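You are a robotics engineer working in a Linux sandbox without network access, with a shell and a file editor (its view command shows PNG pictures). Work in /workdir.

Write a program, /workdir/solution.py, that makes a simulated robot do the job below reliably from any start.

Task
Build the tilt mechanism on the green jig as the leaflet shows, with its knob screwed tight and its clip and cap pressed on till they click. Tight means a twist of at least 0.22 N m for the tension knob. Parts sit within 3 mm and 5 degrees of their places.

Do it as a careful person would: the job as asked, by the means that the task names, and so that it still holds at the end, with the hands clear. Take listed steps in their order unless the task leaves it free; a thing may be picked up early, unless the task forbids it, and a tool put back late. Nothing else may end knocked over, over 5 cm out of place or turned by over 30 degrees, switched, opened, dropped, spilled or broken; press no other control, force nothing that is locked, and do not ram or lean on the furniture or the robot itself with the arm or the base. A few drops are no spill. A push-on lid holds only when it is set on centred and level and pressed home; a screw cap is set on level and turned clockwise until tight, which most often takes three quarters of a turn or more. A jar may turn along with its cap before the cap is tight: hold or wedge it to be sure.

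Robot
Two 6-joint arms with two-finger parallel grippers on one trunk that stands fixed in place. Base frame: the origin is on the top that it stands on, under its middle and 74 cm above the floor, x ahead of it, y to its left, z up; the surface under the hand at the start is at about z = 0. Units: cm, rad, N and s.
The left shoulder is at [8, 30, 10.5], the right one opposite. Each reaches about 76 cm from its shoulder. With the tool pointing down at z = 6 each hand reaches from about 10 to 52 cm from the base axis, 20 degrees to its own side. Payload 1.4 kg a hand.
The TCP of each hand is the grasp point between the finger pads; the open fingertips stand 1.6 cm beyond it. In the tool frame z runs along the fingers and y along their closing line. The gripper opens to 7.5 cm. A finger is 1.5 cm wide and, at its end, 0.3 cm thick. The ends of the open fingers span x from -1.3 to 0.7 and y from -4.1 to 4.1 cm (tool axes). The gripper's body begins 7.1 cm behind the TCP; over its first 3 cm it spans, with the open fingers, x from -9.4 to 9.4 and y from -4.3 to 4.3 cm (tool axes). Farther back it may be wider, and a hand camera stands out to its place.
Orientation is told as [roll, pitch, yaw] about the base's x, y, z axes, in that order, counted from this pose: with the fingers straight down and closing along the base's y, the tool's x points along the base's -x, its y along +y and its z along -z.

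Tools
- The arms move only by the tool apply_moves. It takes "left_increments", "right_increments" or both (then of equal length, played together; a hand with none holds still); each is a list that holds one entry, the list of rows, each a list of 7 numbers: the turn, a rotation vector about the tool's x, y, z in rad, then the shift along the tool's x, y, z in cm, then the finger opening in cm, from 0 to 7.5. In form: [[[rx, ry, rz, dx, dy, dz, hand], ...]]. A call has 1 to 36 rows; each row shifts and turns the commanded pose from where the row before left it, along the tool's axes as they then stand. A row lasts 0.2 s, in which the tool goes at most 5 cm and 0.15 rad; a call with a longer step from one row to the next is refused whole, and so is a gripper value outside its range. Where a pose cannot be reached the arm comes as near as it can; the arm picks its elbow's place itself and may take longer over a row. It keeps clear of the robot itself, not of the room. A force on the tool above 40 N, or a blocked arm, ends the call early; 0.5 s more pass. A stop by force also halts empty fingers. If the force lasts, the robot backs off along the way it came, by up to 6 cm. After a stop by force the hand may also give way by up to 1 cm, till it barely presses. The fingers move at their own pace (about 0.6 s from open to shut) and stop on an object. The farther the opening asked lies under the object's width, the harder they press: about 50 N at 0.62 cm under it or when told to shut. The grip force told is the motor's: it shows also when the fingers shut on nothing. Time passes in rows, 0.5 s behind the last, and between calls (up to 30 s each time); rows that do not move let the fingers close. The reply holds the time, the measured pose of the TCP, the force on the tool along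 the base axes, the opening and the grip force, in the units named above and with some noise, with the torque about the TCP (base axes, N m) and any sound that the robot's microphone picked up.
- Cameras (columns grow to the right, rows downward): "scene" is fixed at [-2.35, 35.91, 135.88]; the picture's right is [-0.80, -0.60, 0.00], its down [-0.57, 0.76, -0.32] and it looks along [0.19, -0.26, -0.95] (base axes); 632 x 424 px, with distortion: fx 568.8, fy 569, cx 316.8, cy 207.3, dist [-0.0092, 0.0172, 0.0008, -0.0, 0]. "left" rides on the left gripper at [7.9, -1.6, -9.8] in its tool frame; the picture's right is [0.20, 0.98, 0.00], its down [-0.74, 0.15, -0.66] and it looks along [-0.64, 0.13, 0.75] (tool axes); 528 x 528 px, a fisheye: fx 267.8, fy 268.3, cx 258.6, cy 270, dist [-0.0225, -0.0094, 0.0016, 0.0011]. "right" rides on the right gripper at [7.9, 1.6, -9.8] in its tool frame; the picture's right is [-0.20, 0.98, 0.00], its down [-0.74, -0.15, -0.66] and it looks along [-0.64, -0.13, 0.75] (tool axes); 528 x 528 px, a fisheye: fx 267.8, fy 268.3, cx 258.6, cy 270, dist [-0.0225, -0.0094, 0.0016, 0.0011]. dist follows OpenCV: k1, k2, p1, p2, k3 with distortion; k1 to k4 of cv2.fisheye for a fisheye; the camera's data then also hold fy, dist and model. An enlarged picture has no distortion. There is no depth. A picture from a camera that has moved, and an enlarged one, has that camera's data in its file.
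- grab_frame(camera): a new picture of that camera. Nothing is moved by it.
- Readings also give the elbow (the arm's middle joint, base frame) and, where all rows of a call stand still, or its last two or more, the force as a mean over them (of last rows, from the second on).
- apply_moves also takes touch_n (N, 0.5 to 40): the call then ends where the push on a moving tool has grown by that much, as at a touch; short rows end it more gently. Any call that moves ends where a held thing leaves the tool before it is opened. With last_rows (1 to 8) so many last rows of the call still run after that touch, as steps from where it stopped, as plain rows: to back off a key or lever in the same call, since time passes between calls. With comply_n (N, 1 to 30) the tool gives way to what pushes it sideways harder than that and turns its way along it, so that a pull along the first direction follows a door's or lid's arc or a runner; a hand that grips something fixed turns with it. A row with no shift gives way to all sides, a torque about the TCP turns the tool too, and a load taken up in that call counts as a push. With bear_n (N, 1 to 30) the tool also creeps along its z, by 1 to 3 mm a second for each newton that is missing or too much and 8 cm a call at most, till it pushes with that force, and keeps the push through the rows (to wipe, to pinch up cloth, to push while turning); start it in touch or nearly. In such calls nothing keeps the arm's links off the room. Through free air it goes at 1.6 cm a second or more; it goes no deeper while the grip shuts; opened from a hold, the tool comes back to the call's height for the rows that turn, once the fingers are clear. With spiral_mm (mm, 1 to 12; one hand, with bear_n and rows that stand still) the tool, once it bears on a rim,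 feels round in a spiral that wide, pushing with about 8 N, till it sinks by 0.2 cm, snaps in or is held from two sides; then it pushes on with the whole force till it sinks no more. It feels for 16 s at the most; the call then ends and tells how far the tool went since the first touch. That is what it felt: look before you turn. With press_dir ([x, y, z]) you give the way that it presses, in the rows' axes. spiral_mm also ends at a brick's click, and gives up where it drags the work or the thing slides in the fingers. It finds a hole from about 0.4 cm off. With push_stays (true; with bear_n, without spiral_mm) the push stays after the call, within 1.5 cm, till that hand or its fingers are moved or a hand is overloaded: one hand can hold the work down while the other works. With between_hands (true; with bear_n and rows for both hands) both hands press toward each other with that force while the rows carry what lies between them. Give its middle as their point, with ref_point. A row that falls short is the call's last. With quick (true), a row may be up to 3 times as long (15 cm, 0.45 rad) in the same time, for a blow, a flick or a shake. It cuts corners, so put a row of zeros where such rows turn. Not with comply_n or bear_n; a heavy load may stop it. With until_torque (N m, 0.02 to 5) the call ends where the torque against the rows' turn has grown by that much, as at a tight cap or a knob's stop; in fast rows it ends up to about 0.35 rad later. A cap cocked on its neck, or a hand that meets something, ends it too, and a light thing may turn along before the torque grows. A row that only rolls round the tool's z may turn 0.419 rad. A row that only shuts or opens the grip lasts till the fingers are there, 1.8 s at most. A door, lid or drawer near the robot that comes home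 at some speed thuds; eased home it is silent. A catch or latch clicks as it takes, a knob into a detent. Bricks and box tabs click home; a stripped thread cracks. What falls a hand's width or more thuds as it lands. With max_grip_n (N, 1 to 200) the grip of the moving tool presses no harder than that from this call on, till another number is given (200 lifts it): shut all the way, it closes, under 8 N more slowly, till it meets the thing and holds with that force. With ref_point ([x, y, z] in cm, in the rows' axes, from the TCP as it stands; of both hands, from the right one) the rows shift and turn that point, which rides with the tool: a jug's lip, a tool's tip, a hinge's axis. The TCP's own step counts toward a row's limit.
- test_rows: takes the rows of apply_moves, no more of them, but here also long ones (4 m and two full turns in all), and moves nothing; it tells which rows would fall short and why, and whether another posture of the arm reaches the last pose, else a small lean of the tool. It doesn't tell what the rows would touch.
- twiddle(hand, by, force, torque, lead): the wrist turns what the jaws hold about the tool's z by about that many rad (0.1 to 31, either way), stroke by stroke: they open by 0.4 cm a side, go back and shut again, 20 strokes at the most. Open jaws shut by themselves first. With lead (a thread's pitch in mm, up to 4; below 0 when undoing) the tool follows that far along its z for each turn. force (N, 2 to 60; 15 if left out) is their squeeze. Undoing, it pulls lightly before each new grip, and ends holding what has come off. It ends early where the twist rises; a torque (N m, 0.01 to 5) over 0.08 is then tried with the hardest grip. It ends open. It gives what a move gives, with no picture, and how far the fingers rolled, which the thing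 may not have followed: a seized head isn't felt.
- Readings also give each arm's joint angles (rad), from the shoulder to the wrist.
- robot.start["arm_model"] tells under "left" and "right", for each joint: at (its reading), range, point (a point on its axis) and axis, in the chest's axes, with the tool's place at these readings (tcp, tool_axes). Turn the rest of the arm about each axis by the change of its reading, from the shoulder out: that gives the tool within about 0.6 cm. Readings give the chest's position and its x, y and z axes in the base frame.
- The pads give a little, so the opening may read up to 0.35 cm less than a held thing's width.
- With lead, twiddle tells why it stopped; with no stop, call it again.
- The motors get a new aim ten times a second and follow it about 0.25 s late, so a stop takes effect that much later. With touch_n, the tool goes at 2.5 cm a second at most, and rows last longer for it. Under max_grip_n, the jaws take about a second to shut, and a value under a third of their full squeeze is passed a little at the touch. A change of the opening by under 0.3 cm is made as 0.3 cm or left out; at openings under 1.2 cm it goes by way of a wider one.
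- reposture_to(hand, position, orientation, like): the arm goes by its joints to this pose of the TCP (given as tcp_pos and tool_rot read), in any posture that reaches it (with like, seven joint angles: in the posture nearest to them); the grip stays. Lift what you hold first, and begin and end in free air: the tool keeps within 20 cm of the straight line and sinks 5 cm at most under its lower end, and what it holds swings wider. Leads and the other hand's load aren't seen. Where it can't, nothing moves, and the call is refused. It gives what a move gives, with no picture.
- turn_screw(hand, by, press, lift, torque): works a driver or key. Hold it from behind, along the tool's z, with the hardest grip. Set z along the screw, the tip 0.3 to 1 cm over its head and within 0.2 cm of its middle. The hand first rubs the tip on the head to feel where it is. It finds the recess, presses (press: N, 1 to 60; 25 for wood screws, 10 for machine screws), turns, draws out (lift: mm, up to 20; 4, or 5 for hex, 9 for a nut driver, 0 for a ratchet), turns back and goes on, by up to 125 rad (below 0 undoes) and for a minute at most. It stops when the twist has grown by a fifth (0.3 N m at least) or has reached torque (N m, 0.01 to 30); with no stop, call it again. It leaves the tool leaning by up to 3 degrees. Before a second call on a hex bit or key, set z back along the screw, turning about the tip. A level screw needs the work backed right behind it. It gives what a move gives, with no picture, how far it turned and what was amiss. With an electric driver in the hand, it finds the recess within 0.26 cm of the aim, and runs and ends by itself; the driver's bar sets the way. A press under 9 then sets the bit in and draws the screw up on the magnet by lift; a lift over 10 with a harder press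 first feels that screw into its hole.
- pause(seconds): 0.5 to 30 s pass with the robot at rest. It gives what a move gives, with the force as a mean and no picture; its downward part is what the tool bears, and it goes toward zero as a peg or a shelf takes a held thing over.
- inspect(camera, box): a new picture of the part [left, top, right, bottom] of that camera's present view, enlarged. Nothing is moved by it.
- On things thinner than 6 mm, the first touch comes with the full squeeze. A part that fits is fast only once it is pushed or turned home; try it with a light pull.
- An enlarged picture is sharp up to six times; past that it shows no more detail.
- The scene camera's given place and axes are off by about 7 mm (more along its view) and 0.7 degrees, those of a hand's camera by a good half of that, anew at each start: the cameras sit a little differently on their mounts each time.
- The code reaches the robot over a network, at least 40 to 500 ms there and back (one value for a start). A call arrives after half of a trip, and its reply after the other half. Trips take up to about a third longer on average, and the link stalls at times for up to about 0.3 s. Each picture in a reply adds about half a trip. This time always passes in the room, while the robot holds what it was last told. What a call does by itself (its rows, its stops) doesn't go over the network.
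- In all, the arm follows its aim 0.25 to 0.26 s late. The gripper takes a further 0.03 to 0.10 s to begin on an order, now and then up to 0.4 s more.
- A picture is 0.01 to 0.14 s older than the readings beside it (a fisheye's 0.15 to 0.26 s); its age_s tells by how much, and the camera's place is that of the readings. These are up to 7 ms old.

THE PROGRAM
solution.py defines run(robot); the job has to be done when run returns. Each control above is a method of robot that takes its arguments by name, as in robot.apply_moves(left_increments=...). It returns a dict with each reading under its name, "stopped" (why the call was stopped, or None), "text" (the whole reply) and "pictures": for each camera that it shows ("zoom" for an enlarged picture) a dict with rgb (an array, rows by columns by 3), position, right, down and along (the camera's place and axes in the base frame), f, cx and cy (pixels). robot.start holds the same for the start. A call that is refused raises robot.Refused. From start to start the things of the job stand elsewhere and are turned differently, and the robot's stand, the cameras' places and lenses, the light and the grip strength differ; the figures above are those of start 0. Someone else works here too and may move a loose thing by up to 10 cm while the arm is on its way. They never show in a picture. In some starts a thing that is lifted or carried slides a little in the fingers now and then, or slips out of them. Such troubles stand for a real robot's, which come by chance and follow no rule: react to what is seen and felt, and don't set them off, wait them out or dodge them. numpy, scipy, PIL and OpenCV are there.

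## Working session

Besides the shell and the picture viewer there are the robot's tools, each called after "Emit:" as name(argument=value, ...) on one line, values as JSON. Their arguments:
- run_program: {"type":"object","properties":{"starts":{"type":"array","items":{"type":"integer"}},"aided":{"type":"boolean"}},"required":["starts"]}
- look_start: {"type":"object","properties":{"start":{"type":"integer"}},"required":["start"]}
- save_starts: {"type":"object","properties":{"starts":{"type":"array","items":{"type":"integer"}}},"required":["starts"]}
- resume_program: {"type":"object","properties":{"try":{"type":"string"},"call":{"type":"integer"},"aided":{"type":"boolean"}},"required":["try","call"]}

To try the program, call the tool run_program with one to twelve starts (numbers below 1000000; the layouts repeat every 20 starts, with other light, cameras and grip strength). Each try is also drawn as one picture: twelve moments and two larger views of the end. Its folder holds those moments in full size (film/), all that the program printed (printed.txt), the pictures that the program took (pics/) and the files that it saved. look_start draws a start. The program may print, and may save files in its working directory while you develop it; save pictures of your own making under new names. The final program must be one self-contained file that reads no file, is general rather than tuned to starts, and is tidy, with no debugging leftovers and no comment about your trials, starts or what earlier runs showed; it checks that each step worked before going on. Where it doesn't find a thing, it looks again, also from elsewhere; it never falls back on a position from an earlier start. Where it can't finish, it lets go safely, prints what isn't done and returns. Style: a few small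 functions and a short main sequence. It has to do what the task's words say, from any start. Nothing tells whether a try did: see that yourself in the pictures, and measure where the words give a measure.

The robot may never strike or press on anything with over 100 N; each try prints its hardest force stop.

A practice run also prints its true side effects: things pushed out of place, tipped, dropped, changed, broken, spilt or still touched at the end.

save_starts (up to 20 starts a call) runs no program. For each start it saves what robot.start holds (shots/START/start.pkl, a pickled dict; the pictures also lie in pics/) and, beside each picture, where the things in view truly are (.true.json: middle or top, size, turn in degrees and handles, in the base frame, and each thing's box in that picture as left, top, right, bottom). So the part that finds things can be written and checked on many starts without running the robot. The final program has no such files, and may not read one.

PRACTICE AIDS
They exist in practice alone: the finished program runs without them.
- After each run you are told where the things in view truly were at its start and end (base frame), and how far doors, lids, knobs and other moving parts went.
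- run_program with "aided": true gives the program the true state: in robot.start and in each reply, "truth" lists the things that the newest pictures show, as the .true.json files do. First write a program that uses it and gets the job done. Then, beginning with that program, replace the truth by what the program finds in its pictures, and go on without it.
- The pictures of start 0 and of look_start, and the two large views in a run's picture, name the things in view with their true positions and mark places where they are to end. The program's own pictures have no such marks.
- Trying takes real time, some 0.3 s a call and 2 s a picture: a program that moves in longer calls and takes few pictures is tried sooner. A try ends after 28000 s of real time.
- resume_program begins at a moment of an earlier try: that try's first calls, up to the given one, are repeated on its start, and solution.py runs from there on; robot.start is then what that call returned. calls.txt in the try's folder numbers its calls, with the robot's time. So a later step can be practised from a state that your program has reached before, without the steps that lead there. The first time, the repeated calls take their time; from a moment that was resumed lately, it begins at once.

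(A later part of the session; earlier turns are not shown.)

```bash
cd /workdir/src; ls -la; wc -l *.py; cat mk.sh; cat a_geo.py b_vis.py
```

```text
total 88
drwxr-xr-x 2 agent agent  4096 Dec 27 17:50 .
drwxr-xr-x 8 agent agent  4096 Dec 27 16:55 ..
-rw-r--r-- 1 agent agent  2259 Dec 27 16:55 a_geo.py
-rw-r--r-- 1 agent agent 15490 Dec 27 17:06 b_vis.py
-rw-r--r-- 1 agent agent  7187 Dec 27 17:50 c_models.py
-rw-r--r-- 1 agent agent 10442 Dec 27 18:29 d_arm.py
-rw-r--r-- 1 agent agent  6683 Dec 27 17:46 f_plan.py
-rw-r--r-- 1 agent agent 11695 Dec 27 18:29 g_cell.py
-rwxr-xr-x 1 agent agent   208 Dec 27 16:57 mk.sh
-rw-r--r-- 1 agent agent  3958 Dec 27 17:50 y_dev.py
-rw-r--r-- 1 agent agent  2056 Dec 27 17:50 z0.py
-rw-r--r-- 1 agent agent   761 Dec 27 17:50 z1.py
-rw-r--r-- 1 agent agent  1704 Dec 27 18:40 z2.py
   84 a_geo.py
  307 b_vis.py
  144 c_models.py
  195 d_arm.py
  139 f_plan.py
  254 g_cell.py
   76 y_dev.py
   52 z0.py
   20 z1.py
   30 z2.py
 1301 total
#!/bin/bash
cd /workdir/src; cat [a-x]_*.py y_dev.py "$@" > /workdir/solution.py; python3 -m pyflakes /workdir/solution.py 2>/dev/null; python3 -c "import sys; sys.path.insert(0,'/workdir'); import solution"
"""Builds the chair tilt mechanism on the green jig, with both arms and model-based vision.

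Lengths are in cm, angles in rad. A pose is a 4 x 4 matrix. Once the jig is found, all poses
are told in its frame: the origin on the table under its middle, x away from the robot, z up.
"""
import functools
import itertools

import cv2
import numpy as np
from scipy.optimize import least_squares
from scipy.spatial import ConvexHull
from scipy.spatial.transform import Rotation

inv = np.linalg.inv
norm = np.linalg.norm
X, Y, Z = np.eye(3)
DOWN = np.diag([-1.0, 1.0, -1.0])


class Trouble(Exception):
    """A step did not work out."""


# ---------------------------------------------------------------- poses

def rot(vector):
    return cv2.Rodrigues(np.asarray(vector, float))[0]


def rotvec(frames):
    return Rotation.from_matrix(frames[..., :3, :3]).as_rotvec()


def pose(place=(0, 0, 0), axes=np.eye(3)):
    result = np.eye(4)
    result[:3, :3], result[:3, 3] = axes, place
    return result


def flat(place=(0, 0, 0), yaw=0.0):
    return pose(place, rot(Z * yaw))


def carry(frame, points):
    return np.asarray(points, float) @ frame[:3, :3].T + frame[:3, 3]


def shifted(frames, shift):
    result = np.array(frames)
    result[..., :3, 3] += shift
    return result


def nudged(frame, step):
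    """The pose turned by step[:3] about its own origin and shifted by step[3:], in the outer axes."""
    return pose(frame[:3, 3] + step[3:], rot(step[:3]) @ frame[:3, :3])


def gap(start, goal):
    """The step that nudges start into goal."""
    turn = rotvec(goal[..., :3, :3] @ np.swapaxes(start[..., :3, :3], -1, -2))
    return np.concatenate([turn, goal[..., :3, 3] - start[..., :3, 3]], axis=-1)


def heading(frame):
    return np.arctan2(frame[1, 0] - frame[0, 1], frame[0, 0] + frame[1, 1])


def wrap(angle, period=2 * np.pi):
    return (angle + period / 2) % period - period / 2


def squared(columns):
    """The rotation nearest to these three axes."""
    left, _, right = np.linalg.svd(np.transpose(columns))
    return left @ right


def hand_pose(place, yaw=0.0, lean=0.0):
    """A tool pose whose fingers point down, leaning ahead about their closing line."""
    return pose(place, rot(Z * yaw) @ rot(-Y * lean) @ DOWN)


# ---------------------------------------------------------------- shapes

class Shape:
    """Edges to be matched in pictures, and convex solids that hide them."""

    def __init__(self):
        self.marks = np.zeros((0, 9))
        self.tubes, self.walls, self.solids, self.skin = [], [], [], np.zeros((0, 3))

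    def line(self, start, end, tint=(0, 0, 0), pitch=0.3):
        """A straight edge. tint is the colour step from its right to its left, seen from above."""
        self.marks = np.vstack([self.marks, line_marks(start, end, pitch, tint)])
        return self

    def loop(self, points, tint=(0, 0, 0), pitch=0.3):
        for start, end in zip(points, np.roll(points, -1, axis=0)):
            self.line(start, end, tint, pitch)
        return self

    def ring(self, middle, radius, axis=Z, tint=(0, 0, 0)):
        count = int(np.clip(radius * 32, 10, 48))
        spokes = circle(axis, count)
        marks = np.c_[middle + radius * spokes, np.cross(axis, spokes), np.tile(tint, (count, 1))]
        self.marks = np.vstack([self.marks, marks])
        return self

    def tube(self, start, end, radius):
        """A cylinder's side, whose outline depends on where it is seen from."""
        self.tubes.append((start, end, radius))
        return self

    def slab(self, outline, low, high, tint):
        """A slab of which only the outline shows: the foot of each wall that faces the eye, else its top."""
        for start, end in zip(outline, np.roll(outline, -1, axis=0)):
            self.walls.append([line_marks((*start, z), (*end, z), 0.5, tint) for z in (low, high)])
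        return self

    def solid(self, points):
        hull = ConvexHull(points)
        self.solids.append(np.unique(hull.equations.round(6), axis=0))
        sides = {tuple(sorted(pair)) for corners in hull.simplices for pair in itertools.combinations(corners, 2)}
        skin = np.vstack([hull.points] + [line_marks(*hull.points[list(side)], 1.0)[:, :3] for side in sorted(sides)])
        self.skin = np.vstack([self.skin, skin[np.unique(skin.round(), axis=0, return_index=True)[1]]])
        return self

    def block(self, xs, ys, zs):
        return self.solid(np.array(list(itertools.product(xs, ys, zs)), float))

    def prism(self, outline, low, high, uprights=True):
        """An upright convex prism with all its edges."""
        bottom, top = (np.c_[outline, np.full(len(outline), z)] for z in (low, high))
        for start, end in zip(bottom, top) if uprights else ():
            self.line(start, end)
        return self.loop(bottom).loop(top).solid(np.vstack([bottom, top]))

    def round(self, profile, axis=Z, middle=(0, 0, 0)):
        """A convex body of revolution; profile lists (radius, height) from one end to the other."""
        stations = [(radius, middle + axis * height) for radius, height in profile]
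        for radius, place in stations:
            self.ring(place, radius, axis)
        for (radius, start), (next_radius, end) in zip(stations, stations[1:]):
            if abs(radius - next_radius) < 0.01:
                self.tube(start, end, radius)
        return self.solid(np.vstack([place + radius * circle(axis, 16) for radius, place in stations]))

    def edges(self, eye):
        """The marks, with the outlines of the round bodies as they are seen from eye."""
        marks = [self.marks]
        for foot, top in self.walls:
            marks.append(foot if np.cross(foot[0, 3:6], Z) @ (eye - foot[0, :3]) > 0 else top)
        for start, end, radius in self.tubes:
            axis = (end - start) / norm(end - start)
            toward = eye - start - axis * (axis @ (eye - start))
            share = min(radius / norm(toward), 0.99)
            toward /= norm(toward)
            for side in (-1, 1):
                out = radius * (share * toward + side * np.sqrt(1 - share ** 2) * np.cross(axis, toward))
                marks.append(line_marks(start + out, end + out, 0.2))
        return np.vstack(marks)

    def distance(self, points):
        """About how far these points lie outside the solids."""
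        return np.min([(points @ faces[:, :3].T + faces[:, 3]).max(axis=-1) for faces in self.solids], axis=0)

    def hides(self, eye, points, margin):
        """Which points lie behind a solid that is grown by margin."""
        hidden = np.zeros(len(points), bool)
        for faces in self.solids:
            outside = points @ faces[:, :3].T + faces[:, 3] - margin
            rate = (eye - points) @ faces[:, :3].T
            rate[np.abs(rate) < 1e-9] = 1e-9
            cross = -outside / rate
            enter = np.where(rate < 0, cross, 0).max(axis=1, initial=0)
            leave = np.where(rate > 0, cross, 1).min(axis=1, initial=1)
            hidden |= enter < leave
        return hidden


def circle(axis, count):
    first = np.cross(axis, Y if abs(axis[1]) < 0.9 else X)
    angles = (np.arange(count)[:, None] + 0.5) * 2 * np.pi / count
    return np.cos(angles) * first + np.sin(angles) * np.cross(axis, first)


def line_marks(start, end, pitch, tint=(0, 0, 0)):
    along = np.subtract(end, start, dtype=float)
    count = max(1, int(norm(along) / pitch))
    places = start + along * (np.arange(count)[:, None] + 0.5) / count
    return np.c_[places, np.tile(np.r_[along / norm(along), tint], (count, 1))]


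def rectangle(x, y, half_x, half_y, z=None):
    corners = np.array([(1, -1), (1, 1), (-1, 1), (-1, -1)]) * (half_x, half_y) + (x, y)
    return corners if z is None else np.c_[corners, np.full(4, z)]


# ---------------------------------------------------------------- pictures

GAMMA = 1.6


class Picture:
    """One picture with its camera's pose, and the placed shapes that hide a part of it."""

    def __init__(self, data, camera, blockers=()):
        self.data, self.pose, self.blockers = data, camera, list(blockers)
        self.size = np.array(data["rgb"].shape[1::-1])
        self.light = cv2.GaussianBlur((data["rgb"].astype(np.float32) / 255) ** GAMMA, (0, 0), 0.8)
        self.tone = np.log(255 * self.light ** (1 / GAMMA) + 16)

    def pixels(self, points):
        local = (np.reshape(points, (-1, 3)) - self.pose[:3, 3]) @ self.pose[:3, :3]
        return lens_pixels(self.data, local)

    def shows(self, pixels, border=3):
        inside = ((pixels > border) & (pixels < self.size - 1 - border)).all(axis=-1)
        if self.data.get("model") == "fisheye":
            inside &= norm(pixels - self.size / 2, axis=-1) < 0.535 * self.size[0] - border
        return inside

    def scale(self, point):
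        """Pixels to the cm at this point."""
        ray = point - self.pose[:3, 3]
        depth = norm(ray) if self.data.get("model") == "fisheye" else ray @ self.pose[:3, 2]
        return self.data["f"] / max(depth, 1.0)

    def outline(self, shape, frame, blockers=()):
        """The shape's visible marks, their pixels and their normals in the picture."""
        eye = carry(inv(frame), self.pose[:3, 3])
        marks = shape.edges(eye)
        marks = marks[~shape.hides(eye, marks[:, :3], -0.045)]
        points = carry(frame, marks[:, :3])
        pixels = self.pixels(points)
        along = self.pixels(points + 0.02 * marks[:, 3:6] @ frame[:3, :3].T) - pixels
        length = norm(along, axis=1)
        good = self.shows(pixels) & (length > 0.005 * self.scale(frame[:3, 3]))
        for other, place in self.blockers + list(blockers):
            back = inv(place)
            good &= ~other.hides(carry(back, self.pose[:3, 3]), carry(back, points), 0.03)
        normals = np.c_[along[:, 1], -along[:, 0]] / np.maximum(length, 1e-9)[:, None]
        return marks[good], pixels[good], normals[good]

    def find_edges(self, pixels, normals, tints, reach):
        """Offset and strength of the best edge within reach of each pixel, along its normal."""
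        step = max(0.5, reach / 12)
        offsets = np.arange(-reach - 3 * step, reach + 3.01 * step, step)
        across = pixels[:, None] + offsets[None, :, None] * normals[:, None]
        along = np.c_[-normals[:, 1], normals[:, 0]][:, None]
        light = sum(sample(self.light, across + side * along) for side in (-2, 0, 2)) / 3
        tone = np.log(255 * light ** (1 / GAMMA) + 16)
        change, offsets = tone[:, 3:] - tone[:, :-3], (offsets[3:] + offsets[:-3]) / 2
        strength = np.where(tints.any(axis=1)[:, None], np.einsum("nsc,nc->ns", change, tints), norm(change, axis=2))
        slope = norm(light[:, 3:] - light[:, :-3], axis=2)
        before, here, after = slope[:, :-2], slope[:, 1:-1], slope[:, 2:]
        peak = np.where((here > before) & (here >= after), np.maximum(strength[:, 1:-1], 0), 0)
        rows = np.arange(len(pixels))
        best = np.argmax(np.sqrt(peak) * np.exp(-(offsets[1:-1] / reach) ** 2), axis=1)
        before, here, after = before[rows, best], here[rows, best], after[rows, best]
        fine = np.clip(0.5 * (before - after) / np.minimum(before - 2 * here + after, -1e-6), -0.5, 0.5)
        return offsets[1:-1][best] + fine * step, peak[rows, best]


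def camera_pose(data):
    return pose(data["position"], squared([data["right"], data["down"], data["along"]]))


def lens_pixels(lens, local):
    """Pixels of points that are given in the camera's axes."""
    k = lens.get("dist", np.zeros(5))
    if lens.get("model") == "fisheye":
        radius = norm(local[:, :2], axis=1) + 1e-9
        angle = np.arctan2(radius, local[:, 2])
        stretch = angle * np.polyval([k[3], k[2], k[1], k[0], 1], np.minimum(angle, 1.3) ** 2) / radius
        plane = local[:, :2] * stretch[:, None]
    else:
        plane = local[:, :2] / np.maximum(local[:, 2:], 0.01)
        square = np.minimum((plane ** 2).sum(axis=1, keepdims=True), 1.0)
        plane = plane * (1 + k[0] * square + k[1] * square ** 2) + 2 * plane * (plane @ [[k[3]], [k[2]]]) \
            + square * [k[3], k[2]]
    return plane * [lens["f"], lens.get("fy", lens["f"])] + [lens["cx"], lens["cy"]]


def sample(image, pixels):
    return cv2.remap(image, pixels.astype(np.float32), None, cv2.INTER_LINEAR, borderMode=cv2.BORDER_REPLICATE)


# ---------------------------------------------------------------- fitting shapes to pictures

class Fit:
    """A fitted pose, the share of the visible marks that lie on edges, and the pose's covariance."""

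    def __init__(self, frame, share=0.0, count=0, covariance=np.eye(6)):
        self.pose, self.share, self.count, self.covariance = frame, share, count, covariance


def refine(shape, pictures, frame, spread, reaches, blockers=(), anchor=None):
    """Moves the shape's edges onto the pictures' edges; spread is the pose's uncertainty about anchor."""
    anchor = frame if anchor is None else anchor
    spread = np.asarray(spread, float)
    prior = np.diag(spread ** -2.0) if spread.ndim == 1 else inv(spread)
    for reach in reaches:
        matches = []
        for picture in pictures:
            marks, pixels, normals = picture.outline(shape, frame, blockers)
            if len(marks):
                window = max(2.0, reach * picture.scale(frame[:3, 3]))
                offsets, strength = picture.find_edges(pixels, normals, marks[:, 6:], window)
                weight = np.clip((strength - 0.015) / 0.06, 0, 1)
                matches.append((picture, marks[:, :3], pixels + offsets[:, None] * normals, normals, weight, window))
        if not matches:
            return Fit(frame)
        for _ in range(3):
            normal, pull, hits = prior.copy(), -prior @ gap(anchor, frame), []
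            for picture, points, targets, normals, weight, window in matches:
                def misses(step):
                    return ((picture.pixels(carry(nudged(frame, step), points)) - targets) * normals).sum(axis=1)
                miss = misses(np.zeros(6))
                slopes = np.array([(misses(step) - miss) / 1e-4 for step in 1e-4 * np.eye(6)]).T
                slack = max(0.6, 0.3 * window)
                trust = weight / (1 + (miss / slack) ** 2) ** 2 / (3 * slack) ** 2
                normal += slopes.T @ (slopes * trust[:, None])
                pull -= slopes.T @ (miss * trust)
                hits.append(weight * (np.abs(miss) < max(1.0, 0.025 * picture.scale(frame[:3, 3]))))
            frame = nudged(frame, np.linalg.solve(normal, pull))
    hits = np.concatenate(hits)
    return Fit(frame, hits.mean(), hits.sum(), inv(normal))


def slide(shape, picture, frames, reach, blockers=(), keep=3):
    """Slides each pose's outline over the picture by up to reach; the best matches, best first."""
    place = frames[0][:3, 3]
    shrink = min(1.0, max(12.0, 25.0 / reach) / picture.scale(place))
    tone = cv2.resize(picture.tone, None, fx=shrink, fy=shrink, interpolation=cv2.INTER_AREA)
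    span = int(reach * picture.scale(place) * shrink) + 1
    maps = np.pad(edge_maps(tone), ((0, 0), (span + 1,) * 2, (span + 1,) * 2))
    found = []
    for frame in frames:
        marks, pixels, normals = picture.outline(shape, frame, blockers)
        if len(marks) < 10:
            continue
        votes = np.zeros((2 * span + 1,) * 2, np.float32)
        cells = np.round((pixels + 0.5) * shrink + 0.5).astype(int)
        for (column, row), way in zip(cells, way_index(normals)):
            votes += maps[way, row:row + 2 * span + 1, column:column + 2 * span + 1]
        row, column = np.unravel_index(np.argmax(votes), votes.shape)
        shift = np.array([column - span, row - span]) / shrink
        found.append((votes.max() / len(marks), dragged(picture, frame, carry(frame, marks[:, :3].mean(axis=0)), shift)))
    return [frame for _, frame in sorted(found, key=lambda item: -item[0])[:keep]]


def dragged(picture, frame, point, shift):
    """The pose moved across the line of sight so that point shifts by these pixels."""
    ray = point - picture.pose[:3, 3]
    goal, move = picture.pixels(point)[0] + shift, np.zeros(3)
    for _ in range(3):
        here = picture.pixels(point + move)[0]
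        slopes = (picture.pixels(point + move + 0.01 * np.eye(3)) - here).T / 0.01
        move += np.linalg.solve(np.vstack([slopes, ray]), np.r_[goal - here, 0])
    return shifted(frame, move)


def edge_maps(tone):
    """For each of eight directions, how clearly an edge runs across it, from 0 to 1."""
    across, down = (cv2.Sobel(tone, cv2.CV_32F, *order) / 8 for order in ((1, 0), (0, 1)))
    total = np.sqrt((across ** 2 + down ** 2).sum(axis=2)) + 1e-6
    maps = []
    for angle in np.arange(8) * np.pi / 8:
        part = norm(across * np.cos(angle) + down * np.sin(angle), axis=2)
        maps.append(part / (part + 0.05) * (part / total) ** 6)
    return np.array([cv2.GaussianBlur(one, (0, 0), 0.6) for one in maps], np.float32)


def way_index(normals):
    return np.round(np.arctan2(normals[:, 1], normals[:, 0]) * 8 / np.pi).astype(int) % 8


def locate(shape, pictures, guess, spread, reach, turns=(0.0,), blockers=()):
    """Searches the first picture within reach of the guess, then fits the shape to all pictures."""
    ray = guess[:3, 3] - pictures[0].pose[:3, 3]
    depth = 0.6 * reach * ray / norm(ray)
    starts = [shifted(guess, way * depth) @ flat(yaw=turn) for way in (0, -1, 1) for turn in turns]
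    starts = [guess] + slide(shape, pictures[0], starts, reach, blockers)
    reaches = [max(0.05, min(reach / 4, 1.0) * 0.65 ** step) for step in range(7)]
    return max((refine(shape, pictures, start, spread, reaches, blockers, guess) for start in starts),
               key=lambda fit: fit.count * fit.share)
```

```bash
cd /workdir/src; cat c_models.py d_arm.py
```

```text
# ---------------------------------------------------------------- the hand, the jig and the parts

STUD = np.array([0.0, -6.2, 0.0])
STUD_TOP = 12.1
PIVOT = np.array([0.0, -0.47, 4.0])


@functools.lru_cache(maxsize=None)
def hand_shape(width, side):
    """The gripper at this opening with its camera, in the tool's frame; only the fingers have marks."""
    hand = Shape()
    for way in (-1, 1):
        def at(x, out, z):
            return np.array([x, way * (width / 2 + out), z])
        hand.line(at(0.5, 0, 1.6), at(-0.48, 0, 1.6), pitch=0.1).line(at(-0.48, 0, 1.6), at(-2.51, 0, -0.9), pitch=0.15)
        hand.line(at(0.66, 0, 1.6), at(0.66, 0.26, 1.6), pitch=0.08)
        hand.line(at(0.7, 0.31, 1.4), at(0.7, 0.754, -1.164), pitch=0.15)
        hand.line(at(0.7, 0.754, -1.164), at(0.77, 1.449, -3), pitch=0.15)
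        tip, waist, root = ([at(x, out, z) for x in xs for out in outs] for z, xs, outs in (
            (1.6, (-0.48, 0.66), (0, 0.26)), (-1.16, (-2.72, 0.7), (0, 0.75)), (-6, (-9, 0.75), (0.2, 2.6))))
        hand.solid(np.array(tip + waist)).solid(np.array(waist + root))
    hand.block((-9.5, 0.7), (-4.3, 4.3), (-9, -6.4)).block((-8, -1), (-3.2, 3.2), (-18, -9))
    return hand


def camera_shape(side):
    return Shape().block((6, 11.2), (-1.6 * side - 2.2, -1.6 * side + 2.2), (-13.5, -8.2))


def jig_shape():
    green, white = np.array([-0.8, 1.2, -0.4]), np.full(3, 0.58)
    jig = Shape().block((-8.98, 8.98), (-11.98, 11.98), (0.06, 0.95)).block((-7.6, 7.6), (-10.2, 10.2), (0.9, 1.3))
    jig.slab(rectangle(0, 0, 9.0, 11.98), 0.09, 0.93, green).slab(rectangle(0, 0, 7.6, 10.2), 1.0, 1.3, -green)
    jig.loop(rectangle(-5.2, -5.5, 0.815, 2.216, 1.32), white, 0.2)
    for x, y in rectangle(0, 0, 6.0, 8.8):
        jig.ring((x, y, 2.1), 0.2, tint=white)
    for way in (-1, 1):
        jig.solid(np.array([(way * x, PIVOT[1] + y, z) for x in (2.93, 3.3)
                            for y, z in ((-2.6, 1.3), (2.6, 1.3), (-1.5, 5.3), (1.5, 5.3))]))
    jig.ring(STUD + 2.8 * Z, 1.11, tint=white)
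    return jig.round([(0.395, 2.8), (0.395, STUD_TOP - 0.1), (0.3, STUD_TOP)], middle=STUD)


def washer_shape(radius, height, hole, bevel):
    washer = Shape().round([(radius, bevel), (radius, height - bevel)])
    return washer.ring(Z * (height - bevel), hole)


def cup_shape():
    cup = Shape().tube(Z * 0.03, Z * 1.15, 2.1).ring(Z * 0.03, 2.1).ring(Z * 1.15, 2.1)
    cup.ring(Z * 1.2, 1.877).ring(Z * 1.1, 1.777).ring(Z * 0.3, 0.464)
    spokes = circle(Z, 12)
    for start, end in zip(spokes, np.roll(spokes, 1, axis=0)):
        cup.solid(np.array([radius * spoke + Z * z for spoke in (start, end) for radius in (1.85, 2.1) for z in (0.1, 1.12)]))
    return cup.solid(np.vstack([2.1 * spokes + Z * z for z in (0.03, 0.27)]))


def spring_shape():
    return Shape().round([(1.7, 0.24), (1.7, 3.76)]).ring(Z * 3.76, 1.2)


def knob_shape():
    angles = np.arange(48) * np.pi / 24
    spokes = np.c_[np.cos(angles), np.sin(angles), np.zeros(48)]
    knob = Shape().ring(Z * 3.0, 1.128)
    for radius, z in ((2.4, 0.02), (2.4, 2.79), (2.2, 3.0)):
        knob.loop(spokes * (radius + 0.094 * np.cos(8 * angles))[:, None] + Z * z)
    for spoke in spokes[::6]:
        knob.tube(1.77 * spoke + Z * 0.1, 1.77 * spoke + Z * 2.7, 0.725)
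    return knob.solid(np.vstack([radius * spokes[::6] + Z * z for radius, z in ((2.47, 0), (2.47, 2.75), (2.25, 2.97))]))


def cap_shape():
    return Shape().round([(1.6, 0.79), (1.6, 1.59), (1.4, 1.8)]).round([(1.03, 0.08), (1.03, 0.79)])


def housing_shape():
    housing = Shape().prism(rectangle(-6.255, 0, 8.615, 2.8), 0.03, 2.58).ring(Z * 2.58, 0.43)
    housing.round([(1.865, 2.58), (1.865, 5.19)], middle=-10.14 * X).ring((-10.14, 0, 5.19), 1.508)
    return housing.ring((-5.7, -2.8, 1.25), 0.43, Y).ring((-5.7, 2.8, 1.25), 0.43, Y)


def lever_shape():
    lever = Shape().prism(rectangle(0, 0, 1.1, 0.985), 0.03, 1.35)
    for start, end in ((-9.1, -1.1), (1.1, 2.86)):
        lever.round([(0.37, start), (0.37, end)], X, 0.7 * Z)
    paddle = [(-9.1, -0.87), (-9.1, 0.87), (-13.07, 1.43), (-13.95, 0.75), (-13.95, -0.75), (-13.07, -1.43)]
    return lever.prism(np.array(paddle), 0.1, 1.33, uprights=False)


def pin_shape():
    pin = Shape().round([(0.79, -1.475), (0.9, -1.37), (0.9, -0.08)], X).round([(0.403, 0), (0.403, 6.72)], X)
    return pin.round([(0.288, 6.72), (0.288, 7.59)], X).round([(0.403, 7.59), (0.403, 7.7), (0.2, 8.25)], X)


def clip_shape():
    clip = Shape().prism(rectangle(0, 0, 0.594, 1.186), 4.456, 5.58).prism(rectangle(0, 0, 0.329, 1.2), 3.054, 4.456)
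    for way in (-1, 1):
        clip.prism(rectangle(0, way * 0.755, 0.329, 0.445), 0.0, 3.054)
    return clip


class Hold:
    """A way to hold a part: where the fingertips' middle comes on it, its width there, the yaws and leans."""

    def __init__(self, tips, width, yaws=np.arange(24) * np.pi / 12, leans=np.arange(-0.25, 0.7, 0.1), cost=0.0):
        self.tips, self.width, self.yaws, self.leans, self.cost = tips, width, yaws, leans, cost


class Part:
    """A part: its shape, its seat on the jig, the step at which it enters there, and the ways to hold it."""

    def __init__(self, name, shape, seat, entry, holds, symmetry=1, lying=0.0):
        self.name, self.shape, self.seat, self.entry, self.holds = name, shape, seat, np.array(entry, float), holds
        self.symmetry, self.lying = symmetry, lying
        self.way = -self.entry / norm(self.entry)

    def before(self, margin):
        """The step from the seat to where the part is this far from entering."""
        return self.entry - margin * self.way


ROUND = 24
BOTH_WAYS = (0.0, np.pi)
JIG = jig_shape()
STOP = Part("rubber stop", washer_shape(1.1, 1.5, 0.4, 0.1), flat((0, 7.4, 1.3)), 1.1 * Z, [Hold(0.45 * Z, 2.2)], ROUND)
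LEVER = Part("height lever", lever_shape(), flat((0, 4.02, 1.3)), 1.35 * Z,
             [Hold(0.35 * Z, 1.97, BOTH_WAYS, (0.15, 0.25, 0.35, 0.45, 0.55))])
HOUSING = Part("rocker housing", housing_shape(), flat(STUD + 2.8 * Z, -np.pi / 2), (STUD_TOP - 2.8) * Z,
               [Hold((-10.14, 0, 3.0), 3.73, np.arange(2, 11) * np.pi / 12)])
PIN = Part("pivot pin", pin_shape(), flat(PIVOT - 3.3 * X), -8.25 * X, [Hold((-1.0, 0, -0.55), 1.8, (0.0,), (0.45, 0.55))],
           lying=2.6)
CLIP = Part("pin clip", clip_shape(), flat(PIVOT * Y + (3.85, 0, 1.3)), 4.0 * Z,
            [Hold(4.6 * Z, 2.37, BOTH_WAYS), Hold(4.6 * Z, 1.19, (-np.pi / 2, np.pi / 2), cost=0.5)], 2, lying=1.0)
CUP = Part("spring cup", cup_shape(), flat(STUD + 5.38 * Z), (STUD_TOP - 5.38) * Z, [Hold(0.35 * Z, 4.2)], ROUND)
SPRING = Part("tension spring", spring_shape(), flat(STUD + 5.68 * Z), (STUD_TOP - 5.68) * Z, [Hold(1.4 * Z, 3.4)], ROUND)
DISC = Part("thrust disc", washer_shape(1.9, 0.9, 0.43, 0.08), flat(STUD + 9.68 * Z), (STUD_TOP - 9.68) * Z,
            [Hold(0.3 * Z, 3.8)], ROUND)
KNOB = Part("tension knob", knob_shape(), flat(STUD + 10.58 * Z), (STUD_TOP - 10.58) * Z,
            [Hold(0.6 * Z, 4.99, np.arange(8) * np.pi / 4)], 8)
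CAP = Part("knob cap", cap_shape(), flat(STUD + 12.8 * Z), 0.8 * Z, [Hold(1.0 * Z, 3.2)], ROUND)
PARTS = [STOP, LEVER, HOUSING, PIN, CLIP, CUP, SPRING, DISC, KNOB, CAP]


# ---------------------------------------------------------------- arms

FLAW_SPREAD = np.r_[[0.04] * 6, 1e-4, [7e-4] * 3, [2e-3] * 2, [0.007] * 3, [0.6] * 3, 0.002, 0.002, 0.02, 1.5, 1.5, 0.1]
VIEW_SPREAD = np.r_[[0.004] * 3, [0.1] * 3]


class Chain:
    """An arm's nominal kinematics in the base frame, for many postures at once."""

    def __init__(self, model, chest):
        used = np.any(model["axis"], axis=1)
        self.rest, self.limits = np.array(model["at"])[used], np.array(model["range"])[used]
        self.points = carry(chest, np.array(model["point"])[used])
        self.axes = np.array(model["axis"])[used] @ chest[:3, :3].T
        self.axes /= norm(self.axes, axis=1, keepdims=True)
        self.tool = chest @ pose(model["tcp"], squared(model["tool_axes"]))
        self.twists = np.zeros((6, 4, 4))
        for twist, point, axis in zip(self.twists, self.points, self.axes):
            twist[:3, :3], twist[:3, 3] = np.cross(np.eye(3), axis), np.cross(point, axis)

    def links(self, joints):
        """The points on the joints' axes, these axes, and the tool's pose."""
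        angles = (joints - self.rest)[..., None, None]
        turns = np.eye(4) + np.sin(angles) * self.twists + (1 - np.cos(angles)) * (self.twists @ self.twists)
        for joint in range(1, 6):
            turns[..., joint, :, :] = turns[..., joint - 1, :, :] @ turns[..., joint, :, :]
        points = (turns[..., :3, :3] @ self.points[..., None])[..., 0] + turns[..., :3, 3]
        return points, (turns[..., :3, :3] @ self.axes[..., None])[..., 0], turns[..., 5, :, :] @ self.tool

    def forward(self, joints):
        """The tool's pose, and for each joint how it turns and shifts the tool."""
        points, axes, tool = self.links(joints)
        return tool, np.concatenate([axes, np.cross(axes, tool[..., None, :3, 3] - points)], axis=-1)

    def solve(self, goals, joints, forward=None):
        """Joint angles for these poses, and how far they stay inside their limits (-1 if there are none)."""
        weights = np.r_[[20.0] * 3, [1.0] * 3]
        for _ in range(25):
            tool, rates = (forward or self.forward)(joints)
            miss, rates = gap(tool, goals) * weights, rates * weights
            if np.abs(miss).max() < 1e-3:
                break
            step = np.linalg.solve(rates @ np.swapaxes(rates, -1, -2) + np.eye(6), rates @ miss[..., None])[..., 0]
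            joints = joints + step / np.maximum(1, np.abs(step).max(axis=-1, keepdims=True) / 0.4)
        slack = np.minimum(joints - self.limits[:, 0], self.limits[:, 1] - joints).min(axis=-1)
        return joints, np.where(norm(miss, axis=-1) < 0.02, slack, -1.0)

    def seeds(self, goals):
        """Rough joint angles for these poses of the base frame."""
        wrist = carry(inv(self.tool), self.points[5])
        out = goals[..., :3, :3] @ wrist + goals[..., :3, 3] - self.points[0]
        bearing = np.arctan2(out[..., 1], out[..., 0])
        yaw = np.arctan2(-goals[..., 0, 1], goals[..., 1, 1])
        joints = np.broadcast_to(self.rest, bearing.shape + (6,)).copy()
        joints[..., 0] = bearing * self.axes[0, 2]
        joints[..., 5] = wrap(yaw - bearing) * self.axes[5, 2]
        return joints


class Arm:
    """One arm with its hand camera. What it sees of the jig and of its own fingers corrects its poses."""

    def __init__(self, robot, name):
        start = robot.start
        self.robot, self.name, self.side = robot, name, 1 if name == "left" else -1
        self.chain = Chain(start["arm_model"][name], pose(start["chest position"], squared(start["chest axes"])))
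        self.base, self.flaws, self.views, self.finger_fit = np.eye(4), np.zeros(24), [], None
        self.joints, self.grip, self.sounds = self.chain.rest, 7.5, []
        self.read(start)
        self.aim = self.reading
        self.lens = start["pictures"][name]
        self.given_mount = inv(self.reading) @ camera_pose(self.lens)

    def read(self, reply):
        axes = Rotation.from_euler("xyz", reply[self.name + "_tool_rot"]).as_matrix() @ DOWN
        self.reading = pose(reply[self.name + "_tcp_pos"], axes)
        self.joints = self.chain.solve(self.reading, np.delete(reply[self.name + "_joint angles"], 2))[0]
        self.width, self.force = reply[self.name + "_grip_width"], np.array(reply[self.name + "_ft_force"])
        self.torque = np.array(reply[self.name + "_wrist_torque"])
        self.sounds += [line for line in reply["text"].splitlines() if line.startswith("heard")]
        self.reply = reply

    def forward(self, joints, flaws=None):
        """The tool's true pose: the joints have offsets and sag, and the jig is not quite where it seemed."""
        flaws = self.flaws if flaws is None else flaws
        sag = self.chain.forward(joints)[1][..., 5] * flaws[6:12]
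        tool, rates = self.chain.forward(joints + flaws[:6] + sag)
        return nudged(self.base, flaws[18:]) @ tool, rates

    def mount(self, flaws=None):
        flaws = self.flaws if flaws is None else flaws
        return inv(nudged(np.eye(4), flaws[12:18])) @ self.given_mount

    @property
    def tool(self):
        return self.forward(self.joints)[0]

    def solve(self, goals, joints=None):
        return self.chain.solve(goals, self.chain.seeds(inv(self.base) @ goals) if joints is None else joints, self.forward)

    def calibrate(self):
        """Fits the flaws to all views of the jig and to the view of the fingers."""
        def misses(scaled):
            flaws, result = scaled * FLAW_SPREAD, [scaled]
            if self.views:
                joints, cameras = (np.array(column) for column in zip(*self.views))
                result.append((gap(self.forward(joints, flaws)[0], cameras @ inv(self.mount(flaws))) / VIEW_SPREAD).ravel())
            if self.finger_fit:
                weights = np.linalg.cholesky(inv(self.finger_fit.covariance + np.diag(VIEW_SPREAD / 10) ** 2)).T
                result.append(weights @ gap(nudged(np.eye(4), flaws[12:18]), self.finger_fit.pose))
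            return np.concatenate(result)
        self.flaws = least_squares(misses, self.flaws / FLAW_SPREAD, loss="soft_l1", f_scale=3.0, max_nfev=20).x * FLAW_SPREAD

    def look(self, point=None, radius=0.0):
        """A picture of the hand camera: the whole one, or enlarged around a point."""
        tool = self.tool
        camera = tool @ self.mount()
        if point is None:
            data = self.robot.grab_frame(camera=self.name)["pictures"][self.name]
        else:
            local = carry(inv(camera), [point])
            size = np.array(self.lens["rgb"].shape[1::-1])
            half = np.clip(self.lens["f"] * radius / norm(local), size.min() / 12, size.min() / 3)
            middle = np.clip(lens_pixels(self.lens, local)[0], half, size - half)
            box = np.r_[middle - half, middle + half].round().astype(int).tolist()
            data = self.robot.inspect(camera=self.name, box=box)["pictures"]["zoom"]
        return Picture(data, camera, [(hand_shape(round(self.width, 1), self.side), tool)])

    def rest(self, seconds=0.5):
        self.read(self.robot.pause(seconds=seconds))

    def row_to(self, aim):
        """The row that takes the commanded pose to aim, rounded as the robot takes it."""
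        step = inv(self.aim) @ aim
        turn, shift = rotvec(step).round(3), step[:3, 3].round(2)
        self.aim = self.aim @ pose(shift, rot(turn))
        return [*turn.tolist(), *shift.tolist(), self.grip], self.aim

    def play(self, aims, **options):
        """Leads the commanded pose through these nominal poses; tells whether it got through unstopped."""
        rows = []
        for aim in aims:
            start, step = self.aim, gap(self.aim, aim)
            count = int(max(norm(step[:3]) / 0.145, norm(step[3:]) / 4.5)) + 1
            rows += [self.row_to(nudged(start, step * (row + 1) / count)) for row in range(count)]
        for first in range(0, len(rows), 36):
            steps, aims = zip(*rows[first:first + 36])
            self.read(self.robot.apply_moves(**{self.name + "_increments": [list(steps)]}, **options))
            if self.reply["stopped"] or np.abs(gap(aims[-1], self.reading) * [20, 20, 20, 1, 1, 1]).max() > 3.0:
                self.aim = self.reading
                return False
        return True

    def swing(self, postures, pace=3.0):
        """Goes through these postures, straight in the joints."""
        aims, here = [], self.chain.solve(self.aim, self.joints)[0]
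        for posture in postures:
            probe = self.chain.forward(np.linspace(here, posture, 13))[0]
            steps = gap(probe[:-1], probe[1:])
            count = 12 * max(norm(steps[:, :3], axis=1).max() / 0.11, norm(steps[:, 3:], axis=1).max() / pace)
            aims += list(self.chain.forward(np.linspace(here, posture, int(count) + 2)[1:])[0])
            here = posture
        return self.play(aims)

    def trace(self, tools, **options):
        """Leads the tool through these true poses, one to a row."""
        return self.play(self.chain.forward(self.solve(tools, np.tile(self.joints, (len(tools), 1)))[0])[0], **options)

    def error(self, goal):
        """The step from the pose that is read now to the one that would be read at the goal."""
        return gap(self.reading, self.chain.forward(self.solve(goal, self.joints)[0])[0])

    def move(self, step, pace=1.5, **options):
        count = int(max(norm(step[3:]) / pace, norm(step[:3]) / 0.08)) + 1
        return self.play([nudged(self.aim, step * row / count) for row in range(1, count + 1)], **options)

    def glide(self, goal, pace=1.5, **options):
        """Goes straight to the goal, leaving behind whatever the arm pressed with."""
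        return self.move(self.error(goal) + gap(self.aim, self.reading), pace, **options)

    def settle(self, goal, within=0.1, weights=np.ones(3), pace=1.5):
        """Glides to the goal and makes up for the joints' friction, in half steps since they stick and slip."""
        free = norm(self.error(goal)[3:]) < 0.4 or self.glide(goal, pace)
        for _ in range(7):
            error = self.error(goal)
            if not free or norm(error * np.r_[4, 4, 4, weights]) < within:
                break
            free = self.move(0.55 * error)
        return free

    def fingers(self, opening, **options):
        self.grip = float(np.clip(opening, 0, 7.5))
        return self.play([self.aim], **options)
```

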